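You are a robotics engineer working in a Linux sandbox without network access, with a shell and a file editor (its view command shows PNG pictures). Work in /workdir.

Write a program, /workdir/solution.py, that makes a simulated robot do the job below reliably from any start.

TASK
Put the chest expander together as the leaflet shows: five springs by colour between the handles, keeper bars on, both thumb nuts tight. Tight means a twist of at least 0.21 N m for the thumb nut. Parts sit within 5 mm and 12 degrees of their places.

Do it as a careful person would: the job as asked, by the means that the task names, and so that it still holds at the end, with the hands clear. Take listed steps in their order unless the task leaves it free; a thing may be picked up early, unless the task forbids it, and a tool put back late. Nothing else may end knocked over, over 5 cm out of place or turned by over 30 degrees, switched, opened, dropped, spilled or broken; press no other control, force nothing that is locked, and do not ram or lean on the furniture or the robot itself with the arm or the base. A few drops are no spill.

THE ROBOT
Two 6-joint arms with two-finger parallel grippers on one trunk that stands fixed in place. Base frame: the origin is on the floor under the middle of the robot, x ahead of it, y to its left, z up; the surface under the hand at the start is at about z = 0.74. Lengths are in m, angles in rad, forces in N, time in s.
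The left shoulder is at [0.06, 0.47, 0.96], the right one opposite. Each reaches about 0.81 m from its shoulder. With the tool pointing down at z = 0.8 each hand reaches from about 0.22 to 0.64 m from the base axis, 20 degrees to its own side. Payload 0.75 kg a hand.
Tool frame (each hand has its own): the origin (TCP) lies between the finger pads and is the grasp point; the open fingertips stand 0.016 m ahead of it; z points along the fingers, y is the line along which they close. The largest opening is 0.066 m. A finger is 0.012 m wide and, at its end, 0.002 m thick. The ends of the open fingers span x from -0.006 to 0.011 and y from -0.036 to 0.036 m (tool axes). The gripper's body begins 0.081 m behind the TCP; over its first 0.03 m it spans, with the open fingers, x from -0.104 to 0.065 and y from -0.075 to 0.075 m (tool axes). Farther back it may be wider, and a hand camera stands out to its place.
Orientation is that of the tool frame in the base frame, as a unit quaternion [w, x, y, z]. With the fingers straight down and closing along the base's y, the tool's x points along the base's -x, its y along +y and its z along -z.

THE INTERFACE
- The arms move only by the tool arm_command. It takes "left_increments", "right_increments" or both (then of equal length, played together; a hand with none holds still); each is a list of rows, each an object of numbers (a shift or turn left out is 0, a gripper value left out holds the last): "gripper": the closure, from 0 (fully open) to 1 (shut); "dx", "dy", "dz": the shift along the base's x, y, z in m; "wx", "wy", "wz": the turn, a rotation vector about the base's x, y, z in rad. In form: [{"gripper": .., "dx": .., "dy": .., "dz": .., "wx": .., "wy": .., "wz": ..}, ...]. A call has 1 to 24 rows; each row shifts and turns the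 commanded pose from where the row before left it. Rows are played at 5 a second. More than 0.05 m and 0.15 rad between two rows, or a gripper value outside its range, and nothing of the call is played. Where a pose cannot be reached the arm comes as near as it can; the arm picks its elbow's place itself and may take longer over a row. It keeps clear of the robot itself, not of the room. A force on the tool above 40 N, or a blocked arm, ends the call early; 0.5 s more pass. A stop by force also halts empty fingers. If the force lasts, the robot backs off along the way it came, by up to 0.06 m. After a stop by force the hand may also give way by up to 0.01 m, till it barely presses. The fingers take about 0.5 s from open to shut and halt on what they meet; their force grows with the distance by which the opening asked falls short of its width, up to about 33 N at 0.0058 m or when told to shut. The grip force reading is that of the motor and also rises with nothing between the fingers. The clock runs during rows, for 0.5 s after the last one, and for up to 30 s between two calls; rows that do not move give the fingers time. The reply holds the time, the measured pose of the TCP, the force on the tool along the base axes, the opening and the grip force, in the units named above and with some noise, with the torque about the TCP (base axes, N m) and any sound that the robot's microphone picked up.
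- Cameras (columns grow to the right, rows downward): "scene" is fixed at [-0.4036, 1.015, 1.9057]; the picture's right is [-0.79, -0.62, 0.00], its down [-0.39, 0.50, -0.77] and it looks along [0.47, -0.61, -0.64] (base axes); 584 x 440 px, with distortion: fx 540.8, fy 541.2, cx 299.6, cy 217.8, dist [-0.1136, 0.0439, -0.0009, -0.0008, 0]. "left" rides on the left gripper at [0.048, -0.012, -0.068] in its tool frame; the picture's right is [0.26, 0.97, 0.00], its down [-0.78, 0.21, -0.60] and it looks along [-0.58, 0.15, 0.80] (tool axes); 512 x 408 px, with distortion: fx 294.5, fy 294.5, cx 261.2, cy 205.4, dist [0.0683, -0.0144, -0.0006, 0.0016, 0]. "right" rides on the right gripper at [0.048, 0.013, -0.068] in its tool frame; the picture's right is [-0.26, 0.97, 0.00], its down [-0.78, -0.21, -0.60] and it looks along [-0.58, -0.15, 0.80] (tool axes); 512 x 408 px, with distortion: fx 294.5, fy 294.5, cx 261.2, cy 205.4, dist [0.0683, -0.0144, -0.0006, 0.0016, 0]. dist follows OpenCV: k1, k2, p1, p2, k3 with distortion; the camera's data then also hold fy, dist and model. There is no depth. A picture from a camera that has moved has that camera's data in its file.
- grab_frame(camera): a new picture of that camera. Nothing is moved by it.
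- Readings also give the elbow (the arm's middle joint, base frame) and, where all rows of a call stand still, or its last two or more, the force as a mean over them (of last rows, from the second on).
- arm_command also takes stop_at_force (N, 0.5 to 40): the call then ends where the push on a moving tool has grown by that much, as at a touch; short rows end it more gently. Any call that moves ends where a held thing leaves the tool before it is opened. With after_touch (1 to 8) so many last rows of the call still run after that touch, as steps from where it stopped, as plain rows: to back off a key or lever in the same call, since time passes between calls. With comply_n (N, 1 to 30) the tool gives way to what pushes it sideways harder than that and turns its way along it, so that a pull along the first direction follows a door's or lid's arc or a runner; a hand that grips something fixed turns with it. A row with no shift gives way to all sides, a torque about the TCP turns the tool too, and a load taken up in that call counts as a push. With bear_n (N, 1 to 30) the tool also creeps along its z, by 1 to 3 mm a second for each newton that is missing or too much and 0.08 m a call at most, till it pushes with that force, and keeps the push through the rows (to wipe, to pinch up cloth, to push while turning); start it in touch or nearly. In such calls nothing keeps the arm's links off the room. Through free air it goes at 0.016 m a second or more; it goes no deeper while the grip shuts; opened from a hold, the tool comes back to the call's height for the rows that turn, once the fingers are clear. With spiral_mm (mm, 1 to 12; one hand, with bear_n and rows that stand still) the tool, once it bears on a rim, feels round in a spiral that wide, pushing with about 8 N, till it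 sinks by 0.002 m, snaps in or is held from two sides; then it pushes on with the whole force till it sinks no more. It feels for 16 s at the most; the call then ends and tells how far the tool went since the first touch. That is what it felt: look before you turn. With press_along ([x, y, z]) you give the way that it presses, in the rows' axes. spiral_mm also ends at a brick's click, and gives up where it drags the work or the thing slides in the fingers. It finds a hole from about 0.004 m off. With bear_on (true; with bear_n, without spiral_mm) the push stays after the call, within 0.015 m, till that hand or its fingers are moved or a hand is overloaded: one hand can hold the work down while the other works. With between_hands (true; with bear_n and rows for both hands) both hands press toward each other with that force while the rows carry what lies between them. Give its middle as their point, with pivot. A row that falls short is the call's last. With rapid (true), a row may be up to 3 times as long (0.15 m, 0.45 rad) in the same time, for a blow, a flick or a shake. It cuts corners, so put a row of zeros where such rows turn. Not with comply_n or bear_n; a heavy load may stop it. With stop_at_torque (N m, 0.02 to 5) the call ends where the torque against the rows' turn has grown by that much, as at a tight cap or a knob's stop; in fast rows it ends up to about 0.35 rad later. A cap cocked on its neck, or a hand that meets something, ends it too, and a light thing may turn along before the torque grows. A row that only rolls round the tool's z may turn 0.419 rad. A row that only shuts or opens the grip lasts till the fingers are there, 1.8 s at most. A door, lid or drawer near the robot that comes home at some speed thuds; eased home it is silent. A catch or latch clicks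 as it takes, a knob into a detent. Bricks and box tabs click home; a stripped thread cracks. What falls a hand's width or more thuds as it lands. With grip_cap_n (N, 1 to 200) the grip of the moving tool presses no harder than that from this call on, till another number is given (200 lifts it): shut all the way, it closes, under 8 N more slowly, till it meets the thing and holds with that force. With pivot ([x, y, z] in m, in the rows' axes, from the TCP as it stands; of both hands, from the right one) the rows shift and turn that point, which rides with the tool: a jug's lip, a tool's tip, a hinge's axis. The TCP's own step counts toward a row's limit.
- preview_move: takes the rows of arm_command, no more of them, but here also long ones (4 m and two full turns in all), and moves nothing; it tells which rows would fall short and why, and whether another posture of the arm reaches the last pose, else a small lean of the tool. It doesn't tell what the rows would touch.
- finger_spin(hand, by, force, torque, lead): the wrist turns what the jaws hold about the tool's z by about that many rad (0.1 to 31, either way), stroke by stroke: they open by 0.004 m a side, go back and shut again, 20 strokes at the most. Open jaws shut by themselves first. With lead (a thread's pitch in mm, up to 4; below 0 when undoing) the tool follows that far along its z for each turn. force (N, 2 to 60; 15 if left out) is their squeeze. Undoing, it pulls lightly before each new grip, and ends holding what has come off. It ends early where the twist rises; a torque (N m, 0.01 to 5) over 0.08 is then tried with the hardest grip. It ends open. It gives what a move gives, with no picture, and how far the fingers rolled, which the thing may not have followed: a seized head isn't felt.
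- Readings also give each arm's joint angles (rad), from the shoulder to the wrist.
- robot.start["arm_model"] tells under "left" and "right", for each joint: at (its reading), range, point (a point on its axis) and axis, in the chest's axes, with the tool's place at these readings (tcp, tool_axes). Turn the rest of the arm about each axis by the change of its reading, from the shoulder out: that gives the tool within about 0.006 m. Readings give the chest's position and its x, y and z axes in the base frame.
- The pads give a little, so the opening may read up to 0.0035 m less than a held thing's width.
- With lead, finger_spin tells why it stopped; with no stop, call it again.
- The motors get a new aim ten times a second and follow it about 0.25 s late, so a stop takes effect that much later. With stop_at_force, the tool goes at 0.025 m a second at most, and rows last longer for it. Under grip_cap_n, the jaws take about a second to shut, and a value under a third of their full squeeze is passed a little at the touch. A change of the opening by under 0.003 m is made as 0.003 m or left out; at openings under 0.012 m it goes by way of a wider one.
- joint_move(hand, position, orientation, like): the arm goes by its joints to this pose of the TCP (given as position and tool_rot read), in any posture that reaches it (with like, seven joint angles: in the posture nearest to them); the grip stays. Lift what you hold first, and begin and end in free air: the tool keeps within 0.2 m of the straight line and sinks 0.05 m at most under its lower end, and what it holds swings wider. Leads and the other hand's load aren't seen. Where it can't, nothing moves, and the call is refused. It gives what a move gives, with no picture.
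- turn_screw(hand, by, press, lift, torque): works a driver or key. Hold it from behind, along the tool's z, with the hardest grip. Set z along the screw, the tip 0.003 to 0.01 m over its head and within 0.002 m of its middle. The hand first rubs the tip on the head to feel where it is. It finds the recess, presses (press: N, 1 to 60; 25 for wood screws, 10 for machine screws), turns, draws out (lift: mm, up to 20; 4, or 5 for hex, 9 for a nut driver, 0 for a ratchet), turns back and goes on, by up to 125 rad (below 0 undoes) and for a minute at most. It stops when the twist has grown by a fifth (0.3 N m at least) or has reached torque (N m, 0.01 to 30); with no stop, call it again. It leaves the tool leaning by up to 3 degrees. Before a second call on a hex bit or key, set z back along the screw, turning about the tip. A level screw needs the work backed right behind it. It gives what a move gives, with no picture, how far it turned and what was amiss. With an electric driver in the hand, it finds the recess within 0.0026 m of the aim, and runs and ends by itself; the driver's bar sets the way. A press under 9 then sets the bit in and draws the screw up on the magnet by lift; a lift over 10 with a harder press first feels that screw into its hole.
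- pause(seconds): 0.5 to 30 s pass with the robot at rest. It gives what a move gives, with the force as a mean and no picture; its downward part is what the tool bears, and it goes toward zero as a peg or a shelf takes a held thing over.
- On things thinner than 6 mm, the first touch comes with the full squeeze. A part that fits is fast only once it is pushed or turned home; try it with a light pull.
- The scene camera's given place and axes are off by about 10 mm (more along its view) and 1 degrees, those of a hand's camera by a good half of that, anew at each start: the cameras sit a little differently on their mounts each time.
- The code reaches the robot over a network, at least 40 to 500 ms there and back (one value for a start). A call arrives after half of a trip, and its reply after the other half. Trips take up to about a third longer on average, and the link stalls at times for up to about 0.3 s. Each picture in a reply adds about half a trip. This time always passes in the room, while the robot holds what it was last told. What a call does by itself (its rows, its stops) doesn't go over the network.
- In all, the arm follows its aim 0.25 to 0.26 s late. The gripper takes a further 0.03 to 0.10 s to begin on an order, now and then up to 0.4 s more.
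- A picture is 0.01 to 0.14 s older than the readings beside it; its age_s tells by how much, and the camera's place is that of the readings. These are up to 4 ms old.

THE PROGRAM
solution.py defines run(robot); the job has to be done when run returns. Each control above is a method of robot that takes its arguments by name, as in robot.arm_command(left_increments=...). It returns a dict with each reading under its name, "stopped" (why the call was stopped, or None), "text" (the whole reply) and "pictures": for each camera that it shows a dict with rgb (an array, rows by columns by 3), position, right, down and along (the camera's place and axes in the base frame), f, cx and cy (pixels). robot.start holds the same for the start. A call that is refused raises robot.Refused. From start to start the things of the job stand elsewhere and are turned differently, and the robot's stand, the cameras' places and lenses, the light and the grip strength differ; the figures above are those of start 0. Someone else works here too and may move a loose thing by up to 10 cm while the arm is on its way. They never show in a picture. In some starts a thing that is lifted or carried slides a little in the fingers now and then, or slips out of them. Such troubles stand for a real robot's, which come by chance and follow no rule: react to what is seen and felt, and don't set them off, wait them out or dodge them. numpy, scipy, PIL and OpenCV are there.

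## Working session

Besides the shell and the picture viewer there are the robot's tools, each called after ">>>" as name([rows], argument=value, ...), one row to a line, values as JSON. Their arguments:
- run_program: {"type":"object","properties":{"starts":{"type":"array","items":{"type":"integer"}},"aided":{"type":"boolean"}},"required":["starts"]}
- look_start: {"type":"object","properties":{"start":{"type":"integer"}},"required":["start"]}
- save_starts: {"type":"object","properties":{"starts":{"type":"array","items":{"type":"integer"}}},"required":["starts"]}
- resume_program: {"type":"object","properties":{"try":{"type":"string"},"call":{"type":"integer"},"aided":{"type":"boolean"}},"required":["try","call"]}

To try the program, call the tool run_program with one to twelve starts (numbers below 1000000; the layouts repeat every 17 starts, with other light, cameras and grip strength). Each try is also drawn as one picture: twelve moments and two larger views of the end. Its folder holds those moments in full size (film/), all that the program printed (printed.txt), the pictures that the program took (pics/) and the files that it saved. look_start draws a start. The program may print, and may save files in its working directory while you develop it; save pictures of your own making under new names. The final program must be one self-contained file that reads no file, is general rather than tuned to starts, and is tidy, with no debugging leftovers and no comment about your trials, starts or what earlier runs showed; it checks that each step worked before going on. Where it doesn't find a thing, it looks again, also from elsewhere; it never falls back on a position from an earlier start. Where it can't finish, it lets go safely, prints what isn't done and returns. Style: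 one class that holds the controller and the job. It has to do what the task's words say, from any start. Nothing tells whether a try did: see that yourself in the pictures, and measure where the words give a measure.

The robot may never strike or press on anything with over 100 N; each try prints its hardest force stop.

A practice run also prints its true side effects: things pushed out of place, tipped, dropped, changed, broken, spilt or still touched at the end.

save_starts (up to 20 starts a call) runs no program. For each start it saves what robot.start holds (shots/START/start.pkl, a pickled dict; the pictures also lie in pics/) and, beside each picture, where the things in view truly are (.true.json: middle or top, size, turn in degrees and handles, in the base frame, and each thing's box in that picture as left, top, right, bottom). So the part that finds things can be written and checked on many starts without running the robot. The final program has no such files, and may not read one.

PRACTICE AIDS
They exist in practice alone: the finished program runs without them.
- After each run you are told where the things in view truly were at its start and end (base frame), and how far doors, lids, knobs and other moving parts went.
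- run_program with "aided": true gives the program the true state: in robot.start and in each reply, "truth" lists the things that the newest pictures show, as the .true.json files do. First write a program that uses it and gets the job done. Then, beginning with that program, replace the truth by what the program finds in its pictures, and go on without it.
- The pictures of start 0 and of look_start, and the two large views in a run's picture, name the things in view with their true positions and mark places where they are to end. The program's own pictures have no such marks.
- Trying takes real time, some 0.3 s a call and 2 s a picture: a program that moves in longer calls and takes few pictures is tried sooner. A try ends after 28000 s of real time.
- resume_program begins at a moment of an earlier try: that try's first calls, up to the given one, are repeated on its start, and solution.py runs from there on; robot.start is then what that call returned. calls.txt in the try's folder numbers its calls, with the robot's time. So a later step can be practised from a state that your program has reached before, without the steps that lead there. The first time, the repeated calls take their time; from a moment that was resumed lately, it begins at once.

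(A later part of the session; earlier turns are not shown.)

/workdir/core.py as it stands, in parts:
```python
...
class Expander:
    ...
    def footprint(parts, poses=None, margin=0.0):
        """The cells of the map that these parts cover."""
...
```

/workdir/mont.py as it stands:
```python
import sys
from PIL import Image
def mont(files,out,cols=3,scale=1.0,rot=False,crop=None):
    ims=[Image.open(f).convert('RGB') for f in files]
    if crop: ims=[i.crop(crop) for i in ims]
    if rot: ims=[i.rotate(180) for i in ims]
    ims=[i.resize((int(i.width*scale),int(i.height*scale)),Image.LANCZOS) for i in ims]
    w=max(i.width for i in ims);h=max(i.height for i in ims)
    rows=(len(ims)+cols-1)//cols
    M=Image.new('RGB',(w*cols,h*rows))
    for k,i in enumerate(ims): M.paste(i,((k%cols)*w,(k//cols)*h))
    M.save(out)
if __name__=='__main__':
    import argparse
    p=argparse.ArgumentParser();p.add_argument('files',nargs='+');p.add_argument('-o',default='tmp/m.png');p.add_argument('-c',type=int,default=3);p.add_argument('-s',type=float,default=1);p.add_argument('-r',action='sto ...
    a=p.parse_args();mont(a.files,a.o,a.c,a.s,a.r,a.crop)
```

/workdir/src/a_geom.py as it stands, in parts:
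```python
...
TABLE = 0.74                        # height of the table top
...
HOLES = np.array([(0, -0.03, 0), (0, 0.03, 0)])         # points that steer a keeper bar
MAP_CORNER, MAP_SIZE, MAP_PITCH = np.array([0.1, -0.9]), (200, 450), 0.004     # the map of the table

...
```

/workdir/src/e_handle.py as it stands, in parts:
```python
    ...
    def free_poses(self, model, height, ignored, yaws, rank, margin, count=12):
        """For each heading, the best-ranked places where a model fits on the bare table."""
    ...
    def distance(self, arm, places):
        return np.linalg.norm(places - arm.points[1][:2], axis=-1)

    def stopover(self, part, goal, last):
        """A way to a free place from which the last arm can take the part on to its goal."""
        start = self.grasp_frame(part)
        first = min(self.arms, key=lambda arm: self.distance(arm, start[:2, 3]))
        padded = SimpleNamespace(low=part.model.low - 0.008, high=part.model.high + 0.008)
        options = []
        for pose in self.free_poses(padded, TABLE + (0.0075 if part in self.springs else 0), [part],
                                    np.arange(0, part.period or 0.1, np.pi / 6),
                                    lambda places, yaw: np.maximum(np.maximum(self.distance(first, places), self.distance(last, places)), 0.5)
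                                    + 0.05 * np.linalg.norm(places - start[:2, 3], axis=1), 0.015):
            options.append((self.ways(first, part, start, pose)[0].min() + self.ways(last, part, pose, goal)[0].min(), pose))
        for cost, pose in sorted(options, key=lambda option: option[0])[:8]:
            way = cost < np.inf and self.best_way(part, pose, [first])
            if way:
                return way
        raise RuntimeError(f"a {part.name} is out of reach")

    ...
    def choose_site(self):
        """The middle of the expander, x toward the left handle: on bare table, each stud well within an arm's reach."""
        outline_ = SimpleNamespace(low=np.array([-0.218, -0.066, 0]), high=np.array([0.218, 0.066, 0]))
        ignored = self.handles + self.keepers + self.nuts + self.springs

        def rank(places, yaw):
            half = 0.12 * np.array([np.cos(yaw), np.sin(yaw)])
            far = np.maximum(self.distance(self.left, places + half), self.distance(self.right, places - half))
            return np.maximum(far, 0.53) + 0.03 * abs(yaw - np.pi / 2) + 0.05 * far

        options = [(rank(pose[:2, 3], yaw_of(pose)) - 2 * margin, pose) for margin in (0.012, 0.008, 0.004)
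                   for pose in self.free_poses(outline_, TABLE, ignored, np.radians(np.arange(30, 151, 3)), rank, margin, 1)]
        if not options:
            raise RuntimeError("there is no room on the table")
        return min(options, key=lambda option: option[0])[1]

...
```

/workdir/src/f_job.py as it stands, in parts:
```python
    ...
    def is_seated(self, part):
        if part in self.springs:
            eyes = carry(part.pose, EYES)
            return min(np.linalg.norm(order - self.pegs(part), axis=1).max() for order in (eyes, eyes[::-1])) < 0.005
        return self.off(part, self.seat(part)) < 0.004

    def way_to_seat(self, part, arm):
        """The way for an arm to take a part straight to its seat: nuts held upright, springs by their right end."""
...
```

```bash
cd /workdir; cat src/f_job.py src/z_dev.py src/x4.py dry.py build.py
```

```text
    # ---------------------------------------------------------------------------- the assembly

    def handle_of(self, arm):
        return self.handles[arm is self.right]

    def watch(self, arm):
        """Points an arm's camera along the springs, from beyond the pegs of its handle."""
        handle = self.handle_of(arm)
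        pose = self.viewpoint(arm, carry(handle.pose, (0, 0, 0.02)), 0.2, yaw_of(handle.pose) + np.pi, (0.4, 0.25))
        if pose is None:
            raise RuntimeError("the handle is out of reach")
        if np.abs(twist(inverse(pose) @ self.tool(arm)) / ([0.015] * 3 + [0.1] * 3)).max() > 1:
            self.travel(arm, pose)

    def facing(self):
        """The second handle's place."""
        return self.level(self.handles[0].pose) @ flat(0.24, 0, 0, np.pi)

    def pegs(self, spring):
        """Where the spring's eyes belong: right, then left."""
        y = 0.028 * (self.springs.index(spring) - 2)
        return np.array([carry(self.handles[k].pose, (0, side * y, 0.01125)) for k, side in ((1, -1), (0, 1))])

    def mismatch(self):
        """How far the pegs are from a spring's length apart; sideways counts half."""
        spans = [abs(np.linalg.norm(np.diff(self.pegs(spring), axis=0)) - 0.24) for spring in self.springs]
        return max(*spans, np.linalg.norm((self.handles[1].pose - self.facing())[:3, 3]) / 2,
                   0.02 * abs(wrap(yaw_of(self.handles[1].pose) - yaw_of(self.facing()))))

    def seat(self, part):
        """The part's pose in the finished expander."""
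        if part in self.springs:
            right, left = self.pegs(part)
            return flat(*(left + right) / 2, np.arctan2(*(left - right)[1::-1]))
        lot, height = (self.keepers, 0.0125) if part in self.keepers else (self.nuts, 0.0215)
        return self.level(self.handles[lot.index(part)].pose) @ flat(0, 0, height)

    def is_seated(self, part):
        if part in self.springs:
            eyes = carry(part.pose, EYES)
            return min(np.linalg.norm(order - self.pegs(part), axis=1).max() for order in (eyes, eyes[::-1])) < 0.005
        return self.off(part, self.seat(part)) < 0.004

    def way_to_seat(self, part, arm):
        """The way for an arm to take a part straight to its seat: nuts held upright, springs by their right end."""
        seat = self.seat(part)

        def suits(hold, end):
            if part in self.springs:
                return (inverse(seat) @ end @ hold.pose)[0, 3] < 0
            return not hold.lean and (part in self.keepers or not hold.tilt)

        return self.best_way(part, seat, [arm], suits)

    def park(self, part, arm):
        spot = self.parking(part, arm)
        self.bring(part, lambda: spot, arm)

    def mate(self, part, arm, marks, entry, depth):
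        """Picks a part and lowers it over its pegs, which it meets at the entry's height over its seat, to that depth."""
        way, other = self.way_to_seat(part, arm), self.other(arm)
        if way is None:
            raise RuntimeError("it is out of reach")
        turned = inverse(self.seat(part)) @ way.goal
        self.pick(part, way)
        self.watch(other)

        def goal(rise):
            return self.carrying(arm, self.seat(part) @ turned, rise)

        def gaps():
            return carry(self.place(part), marks) - carry(self.seat(part) @ turned, marks)

        def observe(what):
            seen = self.check_hold(arm, self.handle_of(arm))
            self.look(other, part, self.handle_of(other if part in self.springs else arm))
            self.report(what, part, mm(gaps()).ravel(), six(part.pose @ arm.hold.pose))
            if not seen and id(part) not in self.view.fits:
                raise RuntimeError("it cannot be made out in the hand")
            if abs(self.tool(arm)[2, 2]) < 0.85 or abs(part.pose[1, 2]) > 0.35:
                raise RuntimeError("it sits askew in the hand")
            if part in self.springs and abs(np.linalg.norm(np.diff(self.pegs(part), axis=0)) - 0.24) > 0.003:
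                raise RuntimeError("the handles have shifted")

        self.travel(arm, goal(entry + 0.02), pace=0.6)
        for _ in range(4):
            observe("over")
            self.move(arm, goal(entry + 0.007), pace=0.5)
            for _ in range(3):
                self.settle(arm, goal(entry + 0.003), 0.0007, carry(part.pose, marks))
                observe("hover")
                if np.linalg.norm(gaps()[:, :2], axis=1).max() < 0.0015:
                    break
            self.settle(arm, goal(entry + 0.003), 0.0006, carry(part.pose, marks), 0.002)
            stuck = 0
            while gaps()[:, 2].mean() > depth + 0.003 and stuck < 4:
                height = gaps()[:, 2].mean()
                self.nudge(arm, goal(max(depth, height - 0.011)), carry(part.pose, marks), touch=True, pace=0.25)
                stuck += gaps()[:, 2].mean() > height - 0.003
                self.report("lowered", part, mm(gaps()).ravel(), self.reply[arm.name + "_contact_force"])
            self.doubt[part.at, part.at] += self.slid(part, 0.5)
            observe("down")
            if np.linalg.norm(gaps()[:, :2], axis=1).max() < 0.004 and gaps()[:, 2].max() < depth + 0.005:
                return
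            self.move(arm, raised(self.tool(arm), entry + 0.012 - gaps()[:, 2].min()), pace=0.4)
        raise RuntimeError("it does not go on")

    def put_on(self, part, arm, marks, entry):
        self.mate(part, arm, marks, entry, 0.0015)
        self.let_go(arm)
        part.missing = not self.look(arm, part, *self.handles)
        self.report("sits", part, six(inverse(self.seat(part)) @ part.pose), self.is_seated(part), mm(self.mismatch()))

    def put_spring(self, spring):
        self.put_on(spring, self.right, EYES, 0.023 if spring is self.springs[2] else 0.012)

    # --------------------------------------------------------------------------------- the job

    def steps(self):
        """The steps that are not done, as names and actions, in the leaflet's order."""
        first, second = self.handles
        start = self.site @ flat(0.12, 0, 0, np.pi)
        barred = any(self.is_seated(keeper) for keeper in self.keepers)
        loose = [] if barred else [k for k in (2, 1, 3, 0, 4) if not self.is_seated(self.springs[k])]
        if len(loose) == 5 and self.off(first, start) > 0.015:
            yield "the first handle", partial(self.bring, first, lambda: start, self.left)
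        if loose and self.mismatch() > (0.0017 if len(loose) == 5 else 0.0024):
            yield "the second handle", partial(self.bring, second, self.facing, self.right, 0.0007, True)
        for arm, *parts in zip(self.arms, self.keepers, self.nuts):
            for part in parts:
                if not self.is_seated(part) and not self.way_to_seat(part, arm):
                    yield f"fetching the {arm.name} {part.name}", partial(self.park, part, arm)
        for k in loose:
            yield f"spring {k + 1} ({self.springs[k].name})", partial(self.put_spring, self.springs[k])
        for arm, keeper in zip(self.arms, self.keepers):
            if not self.is_seated(keeper):
                yield f"the {arm.name} keeper bar", partial(self.put_on, keeper, arm, HOLES, 0.0205)

    def recover(self):
        """Brings both hands up empty and finds whatever has gone missing."""
        for arm in self.arms:
            self.rise(arm)
            part = arm.part
            if part and arm.width < arm.hold.width - 0.006:
                self.hand_over(part, None)
                arm.part, part.missing = None, True
            elif part:
                home = self.slot() if part in self.springs else part.home
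                home = min(self.alike(part, home), key=lambda pose: strain(arm, self.carrying(arm, pose)))
                self.lay(arm, lambda: home)
            if arm.width < self.OPEN - 0.004:
                self.grip(arm, self.OPEN)
        for part in self.parts:
            if part.pose is None or part.missing:
                self.find(part)

    def slot(self):
        """A free place on the rails of the spring board."""
        slots = [self.boards[1].pose @ flat(0, 0.042 * k, 0.01925) for k in range(-2, 3)]
        others = np.array([spring.pose[:3, 3] for spring in self.springs if spring.pose is not None and not spring.holder])
        return max(slots, key=lambda slot: np.linalg.norm(others - slot[:3, 3], axis=1).min())

    def report(self, *args):
        pass




import pickle, time, traceback, builtins
_log=open('log.txt','w') if __name__!='dev' else None
def print(*a):
    builtins.print(*a,file=_log,flush=True)
T0=time.time()
np.set_printoptions(suppress=True, linewidth=220)
def overlay(job,view,scale=1):
    im=cv2.resize(np.clip(view.image,0,255).astype(np.uint8),None,fx=scale,fy=scale,interpolation=cv2.INTER_CUBIC)
    job.stage(view)
    for p in job.parts:
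        if p.pose is None: continue
        T=inverse(job.camera(view.arm))@job.place(p); ch=outline(p.model,inverse(T)[:3,3]); P=carry(T,p.model.points[ch]); P=P[job.in_sight(view,P,view.things)]
        for u in project(view,P): im[min(int((u[1]+.5)*scale),im.shape[0]-1),min(int((u[0]+.5)*scale),im.shape[1]-1)]=(0,255,0) if id(p) in view.fits else (255,0,255)
    return im
def mm(x): return (np.asarray(x)*1e3).round(1)
def six(T): t=twist(T); return np.r_[t[:3]*1e3,np.degrees(t[3:])].round(1)
class Dev(Expander):
    calls=0; looks=0; moves=None; keep=True
    def state(s):
        d={k:v for k,v in s.__dict__.items() if k not in('robot','view','moves','reply')}
        import io
        f=io.BytesIO(); p=pickle.Pickler(f); big={id(q.model):('model',i) for i,q in enumerate(s.parts)}; big.update({id(a.grid):('grid',i) for i,a in enumerate(s.arms)})
        p.persistent_id=lambda o: big.get(id(o)); p.dump(d); return f.getvalue()
    def restore(s,b):
        import io
        u=pickle.Unpickler(io.BytesIO(b)); u.persistent_load=lambda k: s.parts[k[1]].model if k[0]=='model' else s.arms[k[1]].grid
        s.__dict__.update(u.load())
    def call(s,control,**a):
        s.calls+=1; r=super().call(control,**a)
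        if r['stopped']: print('  STOP',s.calls,r['stopped'][:200])
        if 'sound' in r['text'].lower() or 'heard' in r['text'].lower(): print('  SOUND',s.calls,[l for l in r['text'].split('\n') if 'sound' in l.lower() or 'heard' in l.lower()])
        return r
    def drive(s,arm,target,*a,**k):
        q0=arm.joints; ok=super().drive(arm,target,*a,**k)
        if s.moves is None: s.moves=[]
        s.moves.append(dict(h=arm.name,q0=q0,q=arm.joints,aim=arm.aim,target=target,a=a,bias=arm.bias,band=arm.band,k=k,F=s.reply[arm.name+'_contact_force']))
        return ok
    def develop(s,arm,picture):
        s.calls+=1; s.looks+=1
        if s.keep: pickle.dump(dict(state=s.state(),arm=arm.name,picture=picture),open(f'L{s.calls:04d}.pkl','wb'))
        return super().develop(arm,picture)
    def study(s,v,wanted=()):
        ok=super().study(v,wanted)
        print(f'   L{s.calls}',v.arm.name[0],'ok' if ok else 'FAIL',' '.join(f"{'*' if p in wanted else ''}{p.name[:2]}"+(f"{v.fits[id(p)].support*100:.0f}/{getattr(v.fits[id(p)],'level','n')}" if id(p) in v.fits else '--') for p in s.parts if id(p) in v.fits or p in wanted))
        cv2.imwrite(f'L{s.calls:04d}.jpg',overlay(s,v)[...,::-1],[1,92]); return ok
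    def report(s,what,part,*a): print(s.calls,what,part.name,*a)
    def lap(s): return f"t {s.reply['clock']:.0f} wall {time.time()-T0:.0f}"
    def mark(s,name):
        pickle.dump(dict(state=s.state(),start={k:v for k,v in s.start0.items() if k!='truth'}),open(f'M_{name}.pkl','wb')); print('MARK',name,s.calls,'t',s.reply['clock'])
def begin(robot,resume=None,cls=None):
    cls=cls or Dev
    if resume:
        d=pickle.load(open(resume,'rb')); job=cls(SimpleNamespace(start=d['start'])); job.restore(d['state']); job.robot=robot; job.start0=d['start']
        job.call('pause',seconds=0.5)
    else:
        job=cls(robot); job.start0=robot.start; pickle.dump(robot.start,open('start.pkl','wb'))
    return job
def finish(job): pickle.dump(job.moves,open('moves.pkl','wb'))

def loop(s,until=None,troubles=2):
    n=0
    while True:
        if any(p.missing for p in s.parts): print('MISSING',[p.name for p in s.parts if p.missing]); s.recover()
        name,action=next(s.steps(),(None,None))
        if name is None or (until and until in name): return
        n+=1; print('STEP',name,s.lap()); s.mark(str(s.calls))
        if n>30: return
        try: action()
        except RuntimeError as e:
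            print('TROUBLE',name,e); troubles-=1
            if troubles<0: return
            s.recover()
def setup(s):
    s.survey()
    s.site=s.choose_site(); print('site',six(s.site))
    s.handles.sort(key=lambda h:h.pose[1,3])
    for lot in (s.keepers,s.nuts): lot.sort(key=lambda p:-s.distance(s.right,p.pose[:2,3]))
    cv2.imwrite('map.png',draw_map(s)[...,::-1]); s.mark('survey')
def draw_map(s,extra=()):
    im=np.zeros(s.table.shape+(3,),np.uint8); im[s.table]=(120,120,120); im[s.footprint(s.boards)]=(200,180,130); im[s.footprint([p for p in s.parts if p not in s.boards and not p.holder])]=(255,60,60)
    for e in extra: im[e]=(60,200,255)
    for a in s.arms: cv2.circle(im,tuple(np.rint((a.points[1][:2]-MAP_CORNER)/MAP_PITCH).astype(int)),int(0.595/MAP_PITCH),(0,255,0),1)
    return im.transpose(1,0,2)[::-1,::-1]
def run(robot):
    s=begin(robot); s.keep=True
    try:
        setup(s); loop(s,troubles=1); s.mark('end')
    except Exception: traceback.print_exc()
    finish(s)
import sys,json,io
from dev import *
import dev
class Dry(Dev):
    keep=False; verbose=False
    def call(s,control,**a):
        s.calls+=1
        for arm in s.arms:
            rows=a.get(arm.name+'_increments')
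            if rows:
                if 'gripper' in rows[-1]:
                    w=s.OPEN*(1-rows[-1]['gripper']); arm.width=w if w>0.001 else s.next_width
                else: arm.joints=s.target
        s.reply=dict(s.reply,stopped=None); return s.reply
    def drive(s,arm,target,*a,**k):
        s.target=target; Expander.drive(s,arm,target,*a,**k); s.trace(arm)
    def trace(s,arm): s.maxroll=max(getattr(s,'maxroll',0),abs(arm.joints[5])); s.minelb=min(getattr(s,'minelb',9),arm.joints[2])
    def grasp(s,part,way,*a): s.next_width=way.hold.width; print('    grasp',way.arm.name,part.name,'tilt',way.hold.tilt,'lean',way.hold.lean,'round',way.hold.round,'cost %.2f'%way.cost,six(part.pose)[[0,1,5]],'->',six(way.goal)[[0,1,5]]); super().grasp(part,way,*a)
    def look(s,arm,*w):
        s.calls+=2; s.looks+=1; s.view=SimpleNamespace(fits={id(p):1 for p in w})
        for p in w: p.missing=False
        return True
    def report(s,*a):
        if s.verbose: super().report(*a)
    def mark(s,n): pass
def make(path):
    d=pickle.load(open(path,'rb')); old=Dev(SimpleNamespace(start=d['start'])); old.restore(d['state'])
    s=Dry(SimpleNamespace(start=d['start'])); s.table=old.table
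    for p,q in zip(s.parts,old.parts): p.pose=s.level(q.pose); p.pose[2,3]=TABLE+(0 if q.pose[2,3]<TABLE+0.004 else 0.01925 if p.kind=='spring' else 0.008)
    for a,b in zip(s.arms,old.arms): a.offsets,a.shift,a.mount,a.joints,a.aim=b.offsets,b.shift,b.mount,b.joints,b.joints
    s.survey=lambda:None
    return s
if __name__=='__main__':
  for path in sys.argv[1:]:
    print('=====',path); s=make(path); t=time.time()
    try:
        setup(s); cv2.imwrite('tmp/map_'+path.split('/')[1]+'.png',draw_map(s)[...,::-1]); loop(s)
    except Exception: traceback.print_exc()
    print('calls',s.calls,'looks',s.looks,'roll',s.maxroll,'elbow',s.minelb,'cpu',time.time()-t)
import sys
def build(files,out):
    open(out,'w').write(''.join(open('src/'+f).read() for f in files))
if __name__=='__main__':
    import glob,os
    core=sorted(os.path.basename(f) for f in glob.glob('src/[a-f]_*.py'))
    build(core,'core.py'); build(core+['z_dev.py'],'dev.py')
    if len(sys.argv)>1: build(core+sys.argv[1:],'solution.py')
```

```bash
cd /workdir; python3 - <<'E'
import re
def sub(f,a,b):
    s=open('src/'+f).read(); assert s.count(a)==1,(f,a,s.count(a)); open('src/'+f,'w').write(s.replace(a,b))
sub('a_geom.py','MAP_CORNER, MAP_SIZE','WHOLE = SimpleNamespace(low=np.array([-0.218, -0.072, 0]), high=np.array([0.218, 0.072, 0]))     # the expander\nMAP_CORNER, MAP_SIZE')
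sub('e_handle.py','''        outline_ = SimpleNamespace(low=np.array([-0.218, -0.066, 0]), high=np.array([0.218, 0.066, 0]))
''','''        core = SimpleNamespace(low=WHOLE.low + (0, 0.006, 0), high=WHOLE.high - (0, 0.006, 0))
''')
sub('e_handle.py','self.free_poses(outline_, TABLE','self.free_poses(core, TABLE')
sub('e_handle.py','part.model.low - 0.008, high=part.model.high + 0.008','part.model.low - 0.011, high=part.model.high + 0.011')
sub('e_handle.py','self.distance(last, places)), 0.5)','self.distance(last, places)), 0.55)')
sub('f_job.py','''                if not self.is_seated(part) and not self.way_to_seat(part, arm):''','''                if not self.is_seated(part) and (loose and self.in_the_way(part) or not self.way_to_seat(part, arm)):''')
sub('f_job.py','''    def park(self, part, arm):''','''    def in_the_way(self, part):
        return (self.footprint([part], margin=0.01) & self.footprint([SimpleNamespace(model=WHOLE)], [self.site])).any()

    def park(self, part, arm):''')
E
python3 build.py z_dev.py x4.py; export OMP_NUM_THREADS=1; for r in runs/010_start0 runs/009_start{1,2,4,7,9}; do python3 dry.py $r/M_survey.pkl 2>&1 | grep -v '^STEP' | cut -c1-170; done; rm -f map.png
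```

```text
===== runs/010_start0/M_survey.pkl
site [372. -60. 740.   0.   0.  90.]
    grasp left handle tilt 0 lean 0 round True cost 0.28 [499.2  37.9 -93.9] -> [372.  60. -90.]
    grasp left handle tilt 0 lean 0 round False cost 0.07 [445.3 297.1  82.8] -> [376.   0.  90.]
    grasp right handle tilt 0 lean 0 round False cost 0.10 [375.7  -0.4  90.1] -> [ 371.8 -179.9   90.1]
    grasp left keeper bar tilt 0.17 lean 0 round False cost 0.21 [548.1 282.9 176.7] -> [312. -52. 180.]
    grasp right keeper bar tilt 0 lean 0 round False cost 0.01 [311.9 -51.4 180. ] -> [ 464. -584.   90.]
    grasp left thumb nut tilt 0 lean 0 round False cost 0.00 [392.6 364.8   3.7] -> [336.   0. -30.]
    grasp right thumb nut tilt 0 lean 0 round False cost 0.00 [336.   -0.5 -30. ] -> [ 444. -640. -120.]
    grasp right red spring tilt 0 lean 0 round True cost 0.01 [ 467.1 -501.2  172.9] -> [371.3 -60.2 -90. ]
    grasp right blue spring tilt 0 lean 0 round True cost 0.01 [ 472.3 -459.4  172.8] -> [343.3 -60.3 -90. ]
    grasp right blue spring tilt 0 lean 0 round True cost 0.02 [ 486.8 -334.8  169.6] -> [399.3 -60.2 -90. ]
    grasp right yellow spring tilt 0 lean 0 round True cost 0.01 [ 477.7 -417.6  172.7] -> [315.3 -60.3 -90. ]
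    grasp right yellow spring tilt 0 lean 0 round True cost 0.02 [ 483.1 -376.   172.7] -> [427.3 -60.2 -90. ]
    grasp left keeper bar tilt 0 lean 0 round False cost 0.23 [603.  279.7 176.7] -> [371.4  60.  -89.9]
    grasp right keeper bar tilt 0 lean 0 round False cost 0.01 [ 463.8 -584.    90. ] -> [ 371.2 -180.5   90.1]
calls 452 looks 92 roll 1.5549952060541659 elbow 0.7576143153543576 cpu 3.560056447982788
===== runs/009_start1/M_survey.pkl
site [408.  72. 740.   0.   0.  90.]
    grasp left handle tilt 0 lean 0 round False cost 0.11 [551.8 170.6 -99.4] -> [408. 192. -90.]
    grasp left handle tilt 0 lean 0 round False cost 0.13 [468.6 438.8  89. ] -> [360.   0. 180.]
    grasp right handle tilt 0 lean 0 round False cost 0.02 [359.8   0.5 180. ] -> [407.  -47.2  90. ]
    grasp left keeper bar tilt 0 lean 0 round False cost 0.05 [589.  428.5 179. ] -> [356.  64. 180.]
    grasp right keeper bar tilt 0.32 lean 0 round False cost 0.35 [ 356.    63.8 -180. ] -> [ 476. -420.   90.]
    grasp left thumb nut tilt 0 lean 0 round False cost 0.00 [441.7 502.8   1.4] -> [360.   8. -60.]
    grasp right thumb nut tilt 0 lean 0 round False cost 0.11 [359.9   8.1 -60. ] -> [ 480. -476. -120.]
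    grasp right red spring tilt 0.17 lean 0 round True cost 0.18 [ 525.4 -356.9    0.1] -> [406.6  72.3  89.8]
    grasp right blue spring tilt 0 lean 0 round True cost 0.06 [ 525.5 -314.8    0.1] -> [378.6  72.4  89.8]
    grasp right blue spring tilt 0.17 lean 0 round True cost 0.28 [ 526.5 -188.9    0.2] -> [434.6  72.3  89.8]
    grasp right yellow spring tilt 0 lean 0 round True cost 0.01 [ 525.6 -272.6   -0. ] -> [350.6  72.4  89.8]
    grasp right yellow spring tilt 0.32 lean 0 round True cost 0.40 [ 525.5 -230.6   -0.1] -> [462.6  72.3  89.8]
    grasp left keeper bar tilt 0 lean 0 round False cost 0.31 [644.  427.4 179. ] -> [407.1 192.7 -90. ]
    grasp right keeper bar tilt 0 lean 0 round False cost 0.02 [ 475.3 -420.2   89.9] -> [406.1 -48.   90. ]
calls 457 looks 92 roll 2.614396259651742 elbow 0.6318823925905136 cpu 3.6807873249053955
===== runs/009_start2/M_survey.pkl
site [408.  16. 740.   0.   0.  90.]
    grasp left handle tilt 0 lean 0 round True cost 0.17 [538.9 132.1 -81.5] -> [408. 136. -90.]
    grasp left handle tilt 0 lean 0 round False cost 0.13 [481.8 393.6  90.5] -> [360.   0. 180.]
    grasp right handle tilt 0 lean 0 round False cost 0.02 [ 359.7   -0.2 -179.9] -> [ 407.6 -103.8   90.1]
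    grasp left keeper bar tilt 0 lean -0.15 round False cost 0.76 [657.4 387.    0.6] -> [472. 552.  90.]
    grasp left keeper bar tilt 0 lean 0 round False cost 0.05 [602.2 386.6   0.5] -> [356.   8.   0.]
    grasp right keeper bar tilt 0 lean 0 round False cost 0.11 [355.9   7.8   0. ] -> [ 480. -488.  -90.]
    grasp left thumb nut tilt 0 lean 0 round False cost 0.00 [442.1 457.7  -3.2] -> [360.   0. -60.]
    grasp right thumb nut tilt 0 lean 0 round False cost 0.04 [359.9  -0.  -60. ] -> [ 472. -548. -120.]
    grasp right red spring tilt 0 lean 0 round True cost 0.01 [ 524.2 -404.8    7. ] -> [407.7  15.5  89.8]
    grasp right blue spring tilt 0 lean 0 round True cost 0.01 [ 519.5 -363.1    6.7] -> [379.7  15.4  89.8]
    grasp right blue spring tilt 0 lean 0 round True cost 0.02 [ 505.4 -238.     6.5] -> [435.7  15.5  89.8]
    grasp right yellow spring tilt 0 lean 0 round True cost 0.01 [ 510.7 -283.1    6.9] -> [351.7  15.4  89.8]
    grasp right yellow spring tilt 0 lean 0 round True cost 0.14 [ 514.8 -321.6    6.8] -> [463.7  15.6  89.8]
    grasp left keeper bar tilt 0 lean 0 round False cost 0.01 [473.  551.7  90.1] -> [408.  135.1  90.2]
    grasp right keeper bar tilt 0 lean 0 round False cost 0.01 [ 480.1 -488.1  -90. ] -> [ 407.3 -104.1  -89.9]
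calls 479 looks 96 roll 2.589231140533994 elbow 0.8117577111787947 cpu 3.6092450618743896
===== runs/009_start4/M_survey.pkl
site [352.  88. 740.   0.   0.  90.]
    grasp left handle tilt 0 lean 0 round False cost 0.02 [496.3 189.3 -86.8] -> [352. 208. -90.]
    grasp left handle tilt 0 lean 0 round False cost 0.08 [423.2 437.   89.1] -> [344.   4. 150.]
    grasp right handle tilt 0 lean 0 round False cost 0.02 [343.7   4.5 150. ] -> [351.  -31.1  90. ]
    grasp left keeper bar tilt 0 lean 0 round False cost 0.06 [543.4 426.9 179.1] -> [364.  20. -90.]
    grasp right keeper bar tilt 0 lean 0 round False cost 0.28 [363.8  20.  -90. ] -> [ 476. -428.  -90.]
    grasp left thumb nut tilt 0 lean 0 round False cost 0.00 [385.  502.2  -5.1] -> [308.  24. -60.]
    grasp right thumb nut tilt 0 lean 0 round False cost 0.05 [307.8  24.  -60. ] -> [ 480. -484. -120.]
    grasp right red spring tilt 0 lean 0 round True cost 0.09 [ 453.6 -349.   171. ] -> [350.7  88.7 -90. ]
    grasp right blue spring tilt 0 lean 0 round True cost 0.02 [ 480.2 -182.5  170.7] -> [322.7  88.7 -90. ]
    grasp right blue spring tilt 0.17 lean 0 round True cost 0.19 [ 460.3 -307.3  170.9] -> [378.7  88.7 -90. ]
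    grasp right yellow spring tilt 0 lean 0 round True cost 0.02 [ 473.5 -224.2  170.8] -> [294.7  88.6 -90. ]
    grasp right yellow spring tilt 0.17 lean 0 round True cost 0.28 [ 466.8 -265.6  170.9] -> [406.7  88.7 -90. ]
    grasp left keeper bar tilt 0 lean 0 round False cost 0.05 [ 604.1  418.2 -176.1] -> [350.6 208.8 -89.9]
    grasp right keeper bar tilt 0 lean 0 round False cost 0.02 [ 476.1 -428.1  -90. ] -> [350.8 -31.4 -90. ]
calls 459 looks 92 roll 2.006162086350521 elbow 0.6289077474764231 cpu 3.92789363861084
===== runs/009_start7/M_survey.pkl
site [304.  56. 740.   0.   0.  90.]
    grasp left handle tilt 0 lean 0 round False cost 0.03 [466.4 186.  -78.3] -> [304. 176. -90.]
    grasp left handle tilt 0 lean 0 round False cost 0.02 [371.9 440.7  85.5] -> [328.   4.  90.]
    grasp right handle tilt 0 lean 0 round False cost 0.04 [327.7   4.3  90. ] -> [303.3 -63.2  90. ]
    grasp left keeper bar tilt 0 lean 0 round False cost 0.05 [491.4 423.2 175.5] -> [256.  48. 180.]
    grasp right keeper bar tilt 0 lean 0 round False cost 0.01 [ 255.7   48.1 -180. ] -> [ 480. -432.   90.]
    grasp left thumb nut tilt 0 lean 0 round False cost 0.16 [322.2 506.7  -6.4] -> [304.  20. -60.]
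    grasp right thumb nut tilt 0 lean 0 round False cost 0.00 [303.7  20.2 -60. ] -> [ 480. -488. -120.]
    grasp right red spring tilt 0 lean 0 round True cost 0.01 [ 455.  -362.3    4.2] -> [302.5  56.6  90. ]
    grasp right blue spring tilt 0 lean 0 round True cost 0.01 [ 443.6 -197.9    4.3] -> [274.5  56.6  90. ]
    grasp right blue spring tilt 0 lean 0 round True cost 0.01 [ 452.1 -320.3    4.1] -> [330.5  56.6  90. ]
    grasp right yellow spring tilt 0 lean 0 round True cost 0.01 [ 446.5 -240.1    4.3] -> [246.5  56.6  90. ]
    grasp right yellow spring tilt 0 lean 0 round True cost 0.01 [ 449.4 -282.     4.3] -> [358.5  56.6  90. ]
    grasp left keeper bar tilt 0 lean 0 round False cost 0.06 [544.4 417.6 175.2] -> [302.6 177.  -89.9]
    grasp right keeper bar tilt 0 lean 0 round False cost 0.02 [ 479.5 -431.7   89.9] -> [302.4 -63.7  90. ]
calls 452 looks 92 roll 1.5159076036799073 elbow 0.9614236468944691 cpu 3.1862707138061523
===== runs/009_start9/M_survey.pkl
site [356. -56. 740.   0.   0.  90.]
    grasp left handle tilt 0 lean 0 round True cost 0.25 [488.   25.5 -88.7] -> [356.  64. -90.]
    grasp left handle tilt 0 lean 0 round False cost 0.06 [410.5 293.3  89.3] -> [368.   0.  90.]
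    grasp right handle tilt 0 lean 0 round False cost 0.05 [367.7  -0.4  90.1] -> [ 355.8 -175.9   90.1]
    grasp left keeper bar tilt 0.17 lean 0 round False cost 0.21 [530.8 283.6  -0.6] -> [304. -48.   0.]
    grasp right keeper bar tilt 0 lean 0 round False cost 0.01 [303.9 -47.4  -0. ] -> [ 468. -572.  -90.]
    grasp left thumb nut tilt 0 lean 0 round False cost 0.00 [371.8 358.2  -4.3] -> [332.   4. -30.]
    grasp right thumb nut tilt 0 lean 0 round False cost 0.00 [332.    3.5 -30. ] -> [ 448. -632. -120.]
    grasp right red spring tilt 0 lean 0 round True cost 0.01 [ 454.  -498.2  174.9] -> [355.3 -56.3 -90.1]
    grasp right blue spring tilt 0 lean 0 round True cost 0.01 [ 457.7 -456.2  174.8] -> [327.3 -56.3 -90.1]
    grasp right blue spring tilt 0 lean 0 round True cost 0.02 [ 469.2 -330.3  174.6] -> [383.3 -56.2 -90.1]
    grasp right yellow spring tilt 0 lean 0 round True cost 0.01 [ 462.  -415.1  175. ] -> [299.3 -56.3 -90.1]
    grasp right yellow spring tilt 0 lean 0 round True cost 0.02 [ 465.5 -372.5  174.7] -> [411.3 -56.2 -90.1]
    grasp left keeper bar tilt 0 lean 0 round False cost 0.11 [585.7 282.9  -0.7] -> [355.4  64.   90.1]
    grasp right keeper bar tilt 0 lean 0 round False cost 0.01 [ 467.7 -572.   -90. ] -> [ 355.1 -176.6  -89.9]
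calls 452 looks 92 roll 1.4411907704320317 elbow 0.8974478585133171 cpu 3.022773027420044
```

>>> run_program(starts=[0])

```text
start 0: the program ran to its end; ended at 738 s after 427 calls; force stops 0; side effects: none; picture: runs/013_start0/film.png
truly, at the start (base frame, m): expander handle middle [0.5, 0.074, 0.756], turned -95.0 degrees; expander handle middle [0.44, 0.247, 0.764], turned 82.0 degrees; yellow expander spring middle [0.476, -0.382, 0.759], turned -8.0 degrees; blue expander spring middle [0.482, -0.341, 0.759], turned -8.0 degrees; red expander spring middle [0.458, -0.507, 0.759], turned -8.0 degrees; blue expander spring middle [0.464, -0.465, 0.759], turned -8.0 degrees; yellow expander spring middle [0.47, -0.424, 0.759], turned -8.0 degrees; keeper bar middle [0.548, 0.274, 0.752], turned -4.0 degrees; keeper bar middle [0.603, 0.271, 0.752], turned -4.0 degrees; thumb nut middle [0.394, 0.358, 0.755], turned -94.0 degrees; thumb nut middle [0.475, 0.368, 0.755], turned -136.0 degrees; expander parts board middle [0.488, 0.279, 0.744], turned -94.0 degrees; expander spring board middle [0.47, -0.424, 0.749], turned -98.0 degrees
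truly, at the end (base frame, m): expander handle middle [0.361, 0.091, 0.756], turned -92.0 degrees; expander handle middle [0.351, -0.235, 0.756], turned 89.0 degrees; yellow expander spring middle [0.476, -0.382, 0.759], turned -8.0 degrees; blue expander spring middle [0.384, -0.072, 0.751], turned 88.0 degrees; red expander spring middle [0.355, -0.072, 0.751], turned 88.0 degrees; blue expander spring middle [0.327, -0.071, 0.751], turned 89.0 degrees; yellow expander spring middle [0.3, -0.07, 0.751], turned 88.0 degrees; keeper bar middle [0.459, -0.579, 0.744], turned -90.0 degrees; keeper bar middle [0.603, 0.27, 0.752], turned -4.0 degrees; thumb nut middle [0.437, -0.639, 0.747], turned 140.0 degrees; thumb nut middle [0.475, 0.368, 0.755], turned -136.0 degrees; expander spring board middle [0.47, -0.424, 0.749], turned -98.0 degrees; expander parts board middle [0.488, 0.279, 0.744], turned -94.0 degrees; expander leaflet middle [0.772, -0.053, 0.873], turned -90.0 degrees
```

```bash
cd /workdir; cat runs/013_start0/printed.txt; grep -v '^   L' runs/013_start0/log.txt | cut -c1-190
```

```text
site [364. -64. 740.   0.   0.  90.]
MARK survey 41 t 84.4
STEP the first handle t 84 wall 58
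MARK 41 41 t 84.4
52 gripped handle 24.8 [ 0.2 -0.1  0.2  0.2 -0.2  0.1]
58 held handle 24.8 [ 0.  -0.2 -0.4 -0.  -0.  -0.1]
60 laid handle [ 0.7 -0.7  3.1  0.5  0.1 -0.5] [0.9, -0.6, 3.6]
66 lies handle [-0.4  0.2  0.  -0.  -0.1 -0.6]
STEP the second handle t 129 wall 88
MARK 66 66 t 128.7
66 stopover handle left [380.   0. 740.   0.   0.  90.] 0 0
77 gripped handle 23.2 [-0.4  0.3 -0.1  0.1 -0.1  0.1]
84 held handle 23.2 [ 1.2 -0.2 -0.5 -0.3  0.6 -0.2]
86 laid handle [-0.3  0.   2.6 -0.5  0.3  0.3] [3.1, -3.6, 3.3]
92 lies handle [-0.1 -0.8  0.1  0.   0.  -0. ]
STEP the second handle t 172 wall 121
MARK 92 92 t 172.3
108 gripped handle 23.2 [0.1 0.2 0.3 0.  0.1 0. ]
114 held handle 23.2 [-0.1  0.  -0.2 -0.1  0.3 -0. ]
119 laid handle [-0.1  0.1  2.5 -0.2 -0.3 -0. ] [1.8, 2.3, -4.3]
125 lies handle [-0.1 -0.4 -0.1  0.1 -0.1  0.2]
STEP fetching the right keeper bar t 234 wall 163
MARK 125 125 t 234.4
125 stopover keeper bar left [316. -52. 740.   0.   0. 180.] 0.17 0
139 gripped keeper bar 19.2 [-0.2  1.3  0.1 -0.4 -0.4  0.1]
146 held keeper bar 19.2 [ 0.2 -0.2 -0.2 -1.2 -0.1  0.3]
148 laid keeper bar [-0.7  1.2  3.5  0.4  0.7  0.2] [-0.1, 0.7, 2.3]
154 lies keeper bar [-3.9  0.5  0.2  0.2  0.2  0.9]
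STEP fetching the right keeper bar t 285 wall 201
MARK 154 154 t 285.2
169 gripped keeper bar 19.6 [-0.8  0.1 -1.5  0.4 -0.1 -0.1]
176 held keeper bar 19.2 [ 1.  -0.4  0.5 -2.1  1.5  0.4]
178 laid keeper bar [ 0.1 -0.   2.6 -0.1 -0.3 -0.3] [-0.3, -0.4, 3.3]
184 lies keeper bar [ 0.7 -1.3 -1.3 -0.7  3.5  0.9]
STEP fetching the right thumb nut t 340 wall 236
MARK 184 184 t 340.3
184 stopover thumb nut left [328.   0. 740.   0.   0. -30.] 0 0
196 gripped thumb nut 25.2 [-0.1  0.2  1.6 -0.  -0.  -0.2]
202 held thumb nut 25.2 [ 0.5 -0.2 -1.3 -0.1  0.4  0.2]
204 laid thumb nut [ 0.3 -0.7  2.1 -0.4 -0.4 -0. ] [1.8, -3.4, 2.4]
210 lies thumb nut [ 1.3 -0.8  0.  -0.   0.  -1.5]
STEP fetching the right thumb nut t 382 wall 266
MARK 210 210 t 382.0
224 gripped thumb nut 26.4 [ 0.1 -0.1 -1.2  0.2  0.4 -0. ]
231 held thumb nut 26.4 [0.4 0.1 0.5 0.1 2.5 0.1]
233 laid thumb nut [ 0.3 -1.4  1.7 -0.1  0.1 -0. ] [-3.4, 1.1, 2.7]
239 lies thumb nut [ 0.8 -1.1  0.  -0.   0.  -0.7]
STEP spring 3 (red spring) t 438 wall 303
MARK 239 239 t 437.6
250 gripped red spring 12.8 [ 0.4 -0.   1.   0.  -0.  -0.1]
257 held red spring 12.8 [ 0.2  0.7 -1.2  1.6  1.5 -0.7]
259 over red spring [-0.2 -1.  41.1  0.5 -1.  44.6] [ 0.2  0.5 -1.4  1.4  0.9 -0.4]
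264 held red spring 12.8 [ 0.3  0.5 -1.5  1.3  0.9 -0.4]
266 hover red spring [-0.9 -1.  23.5 -0.8 -1.  25. ] [ 0.3  0.5 -1.5  1.2  0.9 -0.4]
268 lowered red spring [ 0.   0.7 14.5 -0.2  0.7 14. ] [-1.5, -1.4, 2.1]
269 lowered red spring [-0.8 -0.3  2.  -0.9 -0.3  2.8] [-3.4, -1.6, 1.7]
271 held red spring 12.8 [ 0.3  0.4 -1.6  1.   0.8 -0.3]
273 down red spring [-0.5 -1.   0.  -1.3 -1.   2.3] [ 0.2  0.3 -1.5  0.9  1.  -0.2]
279 sits red spring [ -0.5   0.4  -0.2  -0.3   2.  179.9] True 0.5
STEP spring 2 (blue spring) t 502 wall 351
MARK 279 279 t 501.9
291 gripped blue spring 12.8 [-0.6  0.7 -0.1 -0.4 -0.3  0. ]
297 held blue spring 12.8 [ 0.8  0.5 -0.5  1.8  1.1 -0.2]
299 over blue spring [-2.2  0.4 29.  -0.2  0.4 30.7] [ 0.9  0.4 -0.7  1.5  0.8 -0.1]
312 held blue spring 12.8 [ 0.9  0.4 -0.9  1.5  0.8 -0.1]
314 hover blue spring [ 0.3  0.1 15.1  0.3  0.1 14. ] [ 0.9  0.4 -0.9  1.2  0.9 -0.1]
315 lowered blue spring [-1.6  0.7  5.9 -0.7  0.7  3.9] [-1.1, -2.0, 3.3]
316 lowered blue spring [-1.3  1.4  5.3  0.8  1.3  2.6] [0.7, 0.6, 3.6]
318 held blue spring 12.8 [ 0.9  0.4 -0.9  1.1  1.1 -0.2]
320 down blue spring [-1.7  0.   1.6 -0.3  0.   1. ] [ 0.9  0.2 -1.   0.9  1.   0. ]
326 sits blue spring [   0.2    0.7    0.2    0.2   -2.3 -179.7] True 0.5
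STEP spring 4 (blue spring) t 574 wall 409
MARK 326 326 t 574.0
337 gripped blue spring 12.8 [-0.1 -0.4  0.5  0.2  0.1 -0.2]
344 held blue spring 12.8 [-0.3  0.7 -0.6  1.7  1.2 -0.6]
346 over blue spring [-0.8  1.1 30.8 -0.   1.1 37.1] [-1.1  0.1 -3.3  0.3  1.6  0.2]
354 held blue spring 12.8 [-0.1  0.1 -1.9 -0.5  1.5  0.3]
356 hover blue spring [ 0.1 -0.8 16.2  0.1 -0.8 11.6] [ 0.2 -0.  -1.9 -0.7  0.7 -0. ]
367 lowered blue spring [1.8 0.7 7.6 1.6 0.7 4.7] [0.1, 0.7, 2.2]
368 lowered blue spring [ 0.3 -0.3  3.7  0.6 -0.3  1.6] [-7.5, -5.8, 6.8]
370 held blue spring 12.8 [-0.1  0.1 -2.  -0.4  0.9 -0.1]
372 down blue spring [ 0.6 -0.1 -0.  -0.  -0.1  1.2] [-0.3  0.1 -1.5  0.3  1.4 -0. ]
378 sits blue spring [  0.8  -0.6   0.1  -0.1   3.1 179.9] True 0.5
STEP spring 1 (yellow spring) t 655 wall 485
MARK 378 378 t 655.2
TROUBLE spring 1 (yellow spring) it is not where it was
STEP spring 1 (yellow spring) t 668 wall 493
MARK 384 384 t 668.3
395 gripped yellow spring 12.8 [-0.4 -0.   0.2 -0.2 -0.4 -0.1]
401 held yellow spring 12.8 [ 0.1  0.8 -0.7  1.2  1.9 -0.8]
403 over yellow spring [-2.9 -0.3 30.7 -0.9 -0.3 34.1] [ 0.2  0.5 -0.9  1.5  1.1 -0.3]
408 held yellow spring 12.8 [ 0.3  0.6 -1.   1.6  1.1 -0.4]
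410 hover yellow spring [ 0.7  1.2 16.1  0.5  1.2 13.9] [ 0.3  0.4 -1.   1.3  1.1 -0.2]
413 lowered yellow spring [1.3 1.6 8.  1.  1.6 5.3] [0.8, 1.2, 2.9]
414 lowered yellow spring [0.6 0.6 3.4 0.3 0.6 1.8] [-0.7, -0.6, 2.3]
416 held yellow spring 12.8 [ 0.2  0.5 -0.9  1.2  1.5 -0.4]
418 down yellow spring [-0.  -0.9  1.  -0.9 -0.9  1.1] [ 0.2  0.3 -1.   1.   1.2 -0.1]
424 sits yellow spring [ -0.3  -0.   -0.   -0.4   5.  179.7] True 0.5
STEP spring 5 (yellow spring) t 729 wall 548
MARK 424 424 t 729.1
TROUBLE spring 5 (yellow spring) it is not where it was
MARK end 427 t 737.1
```

View /workdir/runs/013_start0/film.png

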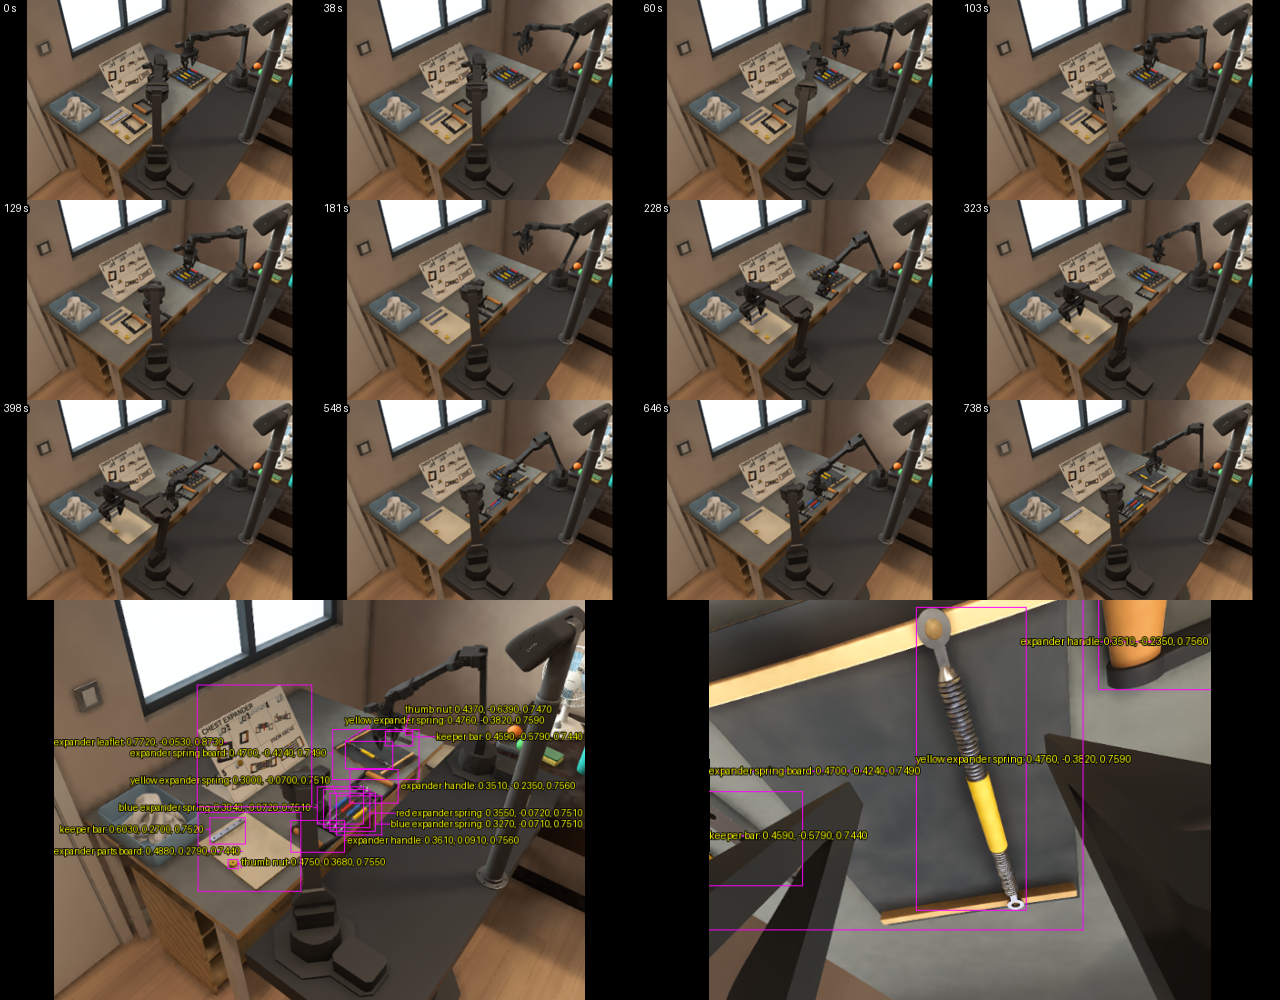

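```bash
cd /workdir; grep -n 'L38[0-9]\|L42[0-9]\|L39[0-9]' runs/013_start0/log.txt; sed -n 1,200p devlib.py | head -5; grep -n "def load" -A12 src/z_dev.py dev.py | head -30; python3 mont.py runs/013_start0/L0381.jpg runs/013_start0/L0384.jpg runs/013_start0/L0387.jpg runs/013_start0/L0427.jpg -c 2 -s 1.3 -o tmp/a.png
```

```text
154:   L381 r FAIL ha85/0 *ye-- ke93/0
156:   L384 r ok da90/0 *ye87/0 ye87/0
159:   L387 r ok ha89/0 *ye90/0 ye91/0 ke91/0
160:   L390 r ok *ye92/0 ke96/0
176:   L424 r ok *ha89/0 *ha81/0 re78/0 bl81/0 bl87/0 *ye90/0
180:   L427 r FAIL ha95/0 *ye-- ke97/0
import numpy as np, time, json, pickle
from scipy.spatial.transform import Rotation as Rot
JI=[0,1,3,4,5,6]
def rv(w): return Rot.from_rotvec(w).as_matrix()
def vr(R): return Rot.from_matrix(R).as_rotvec()
```

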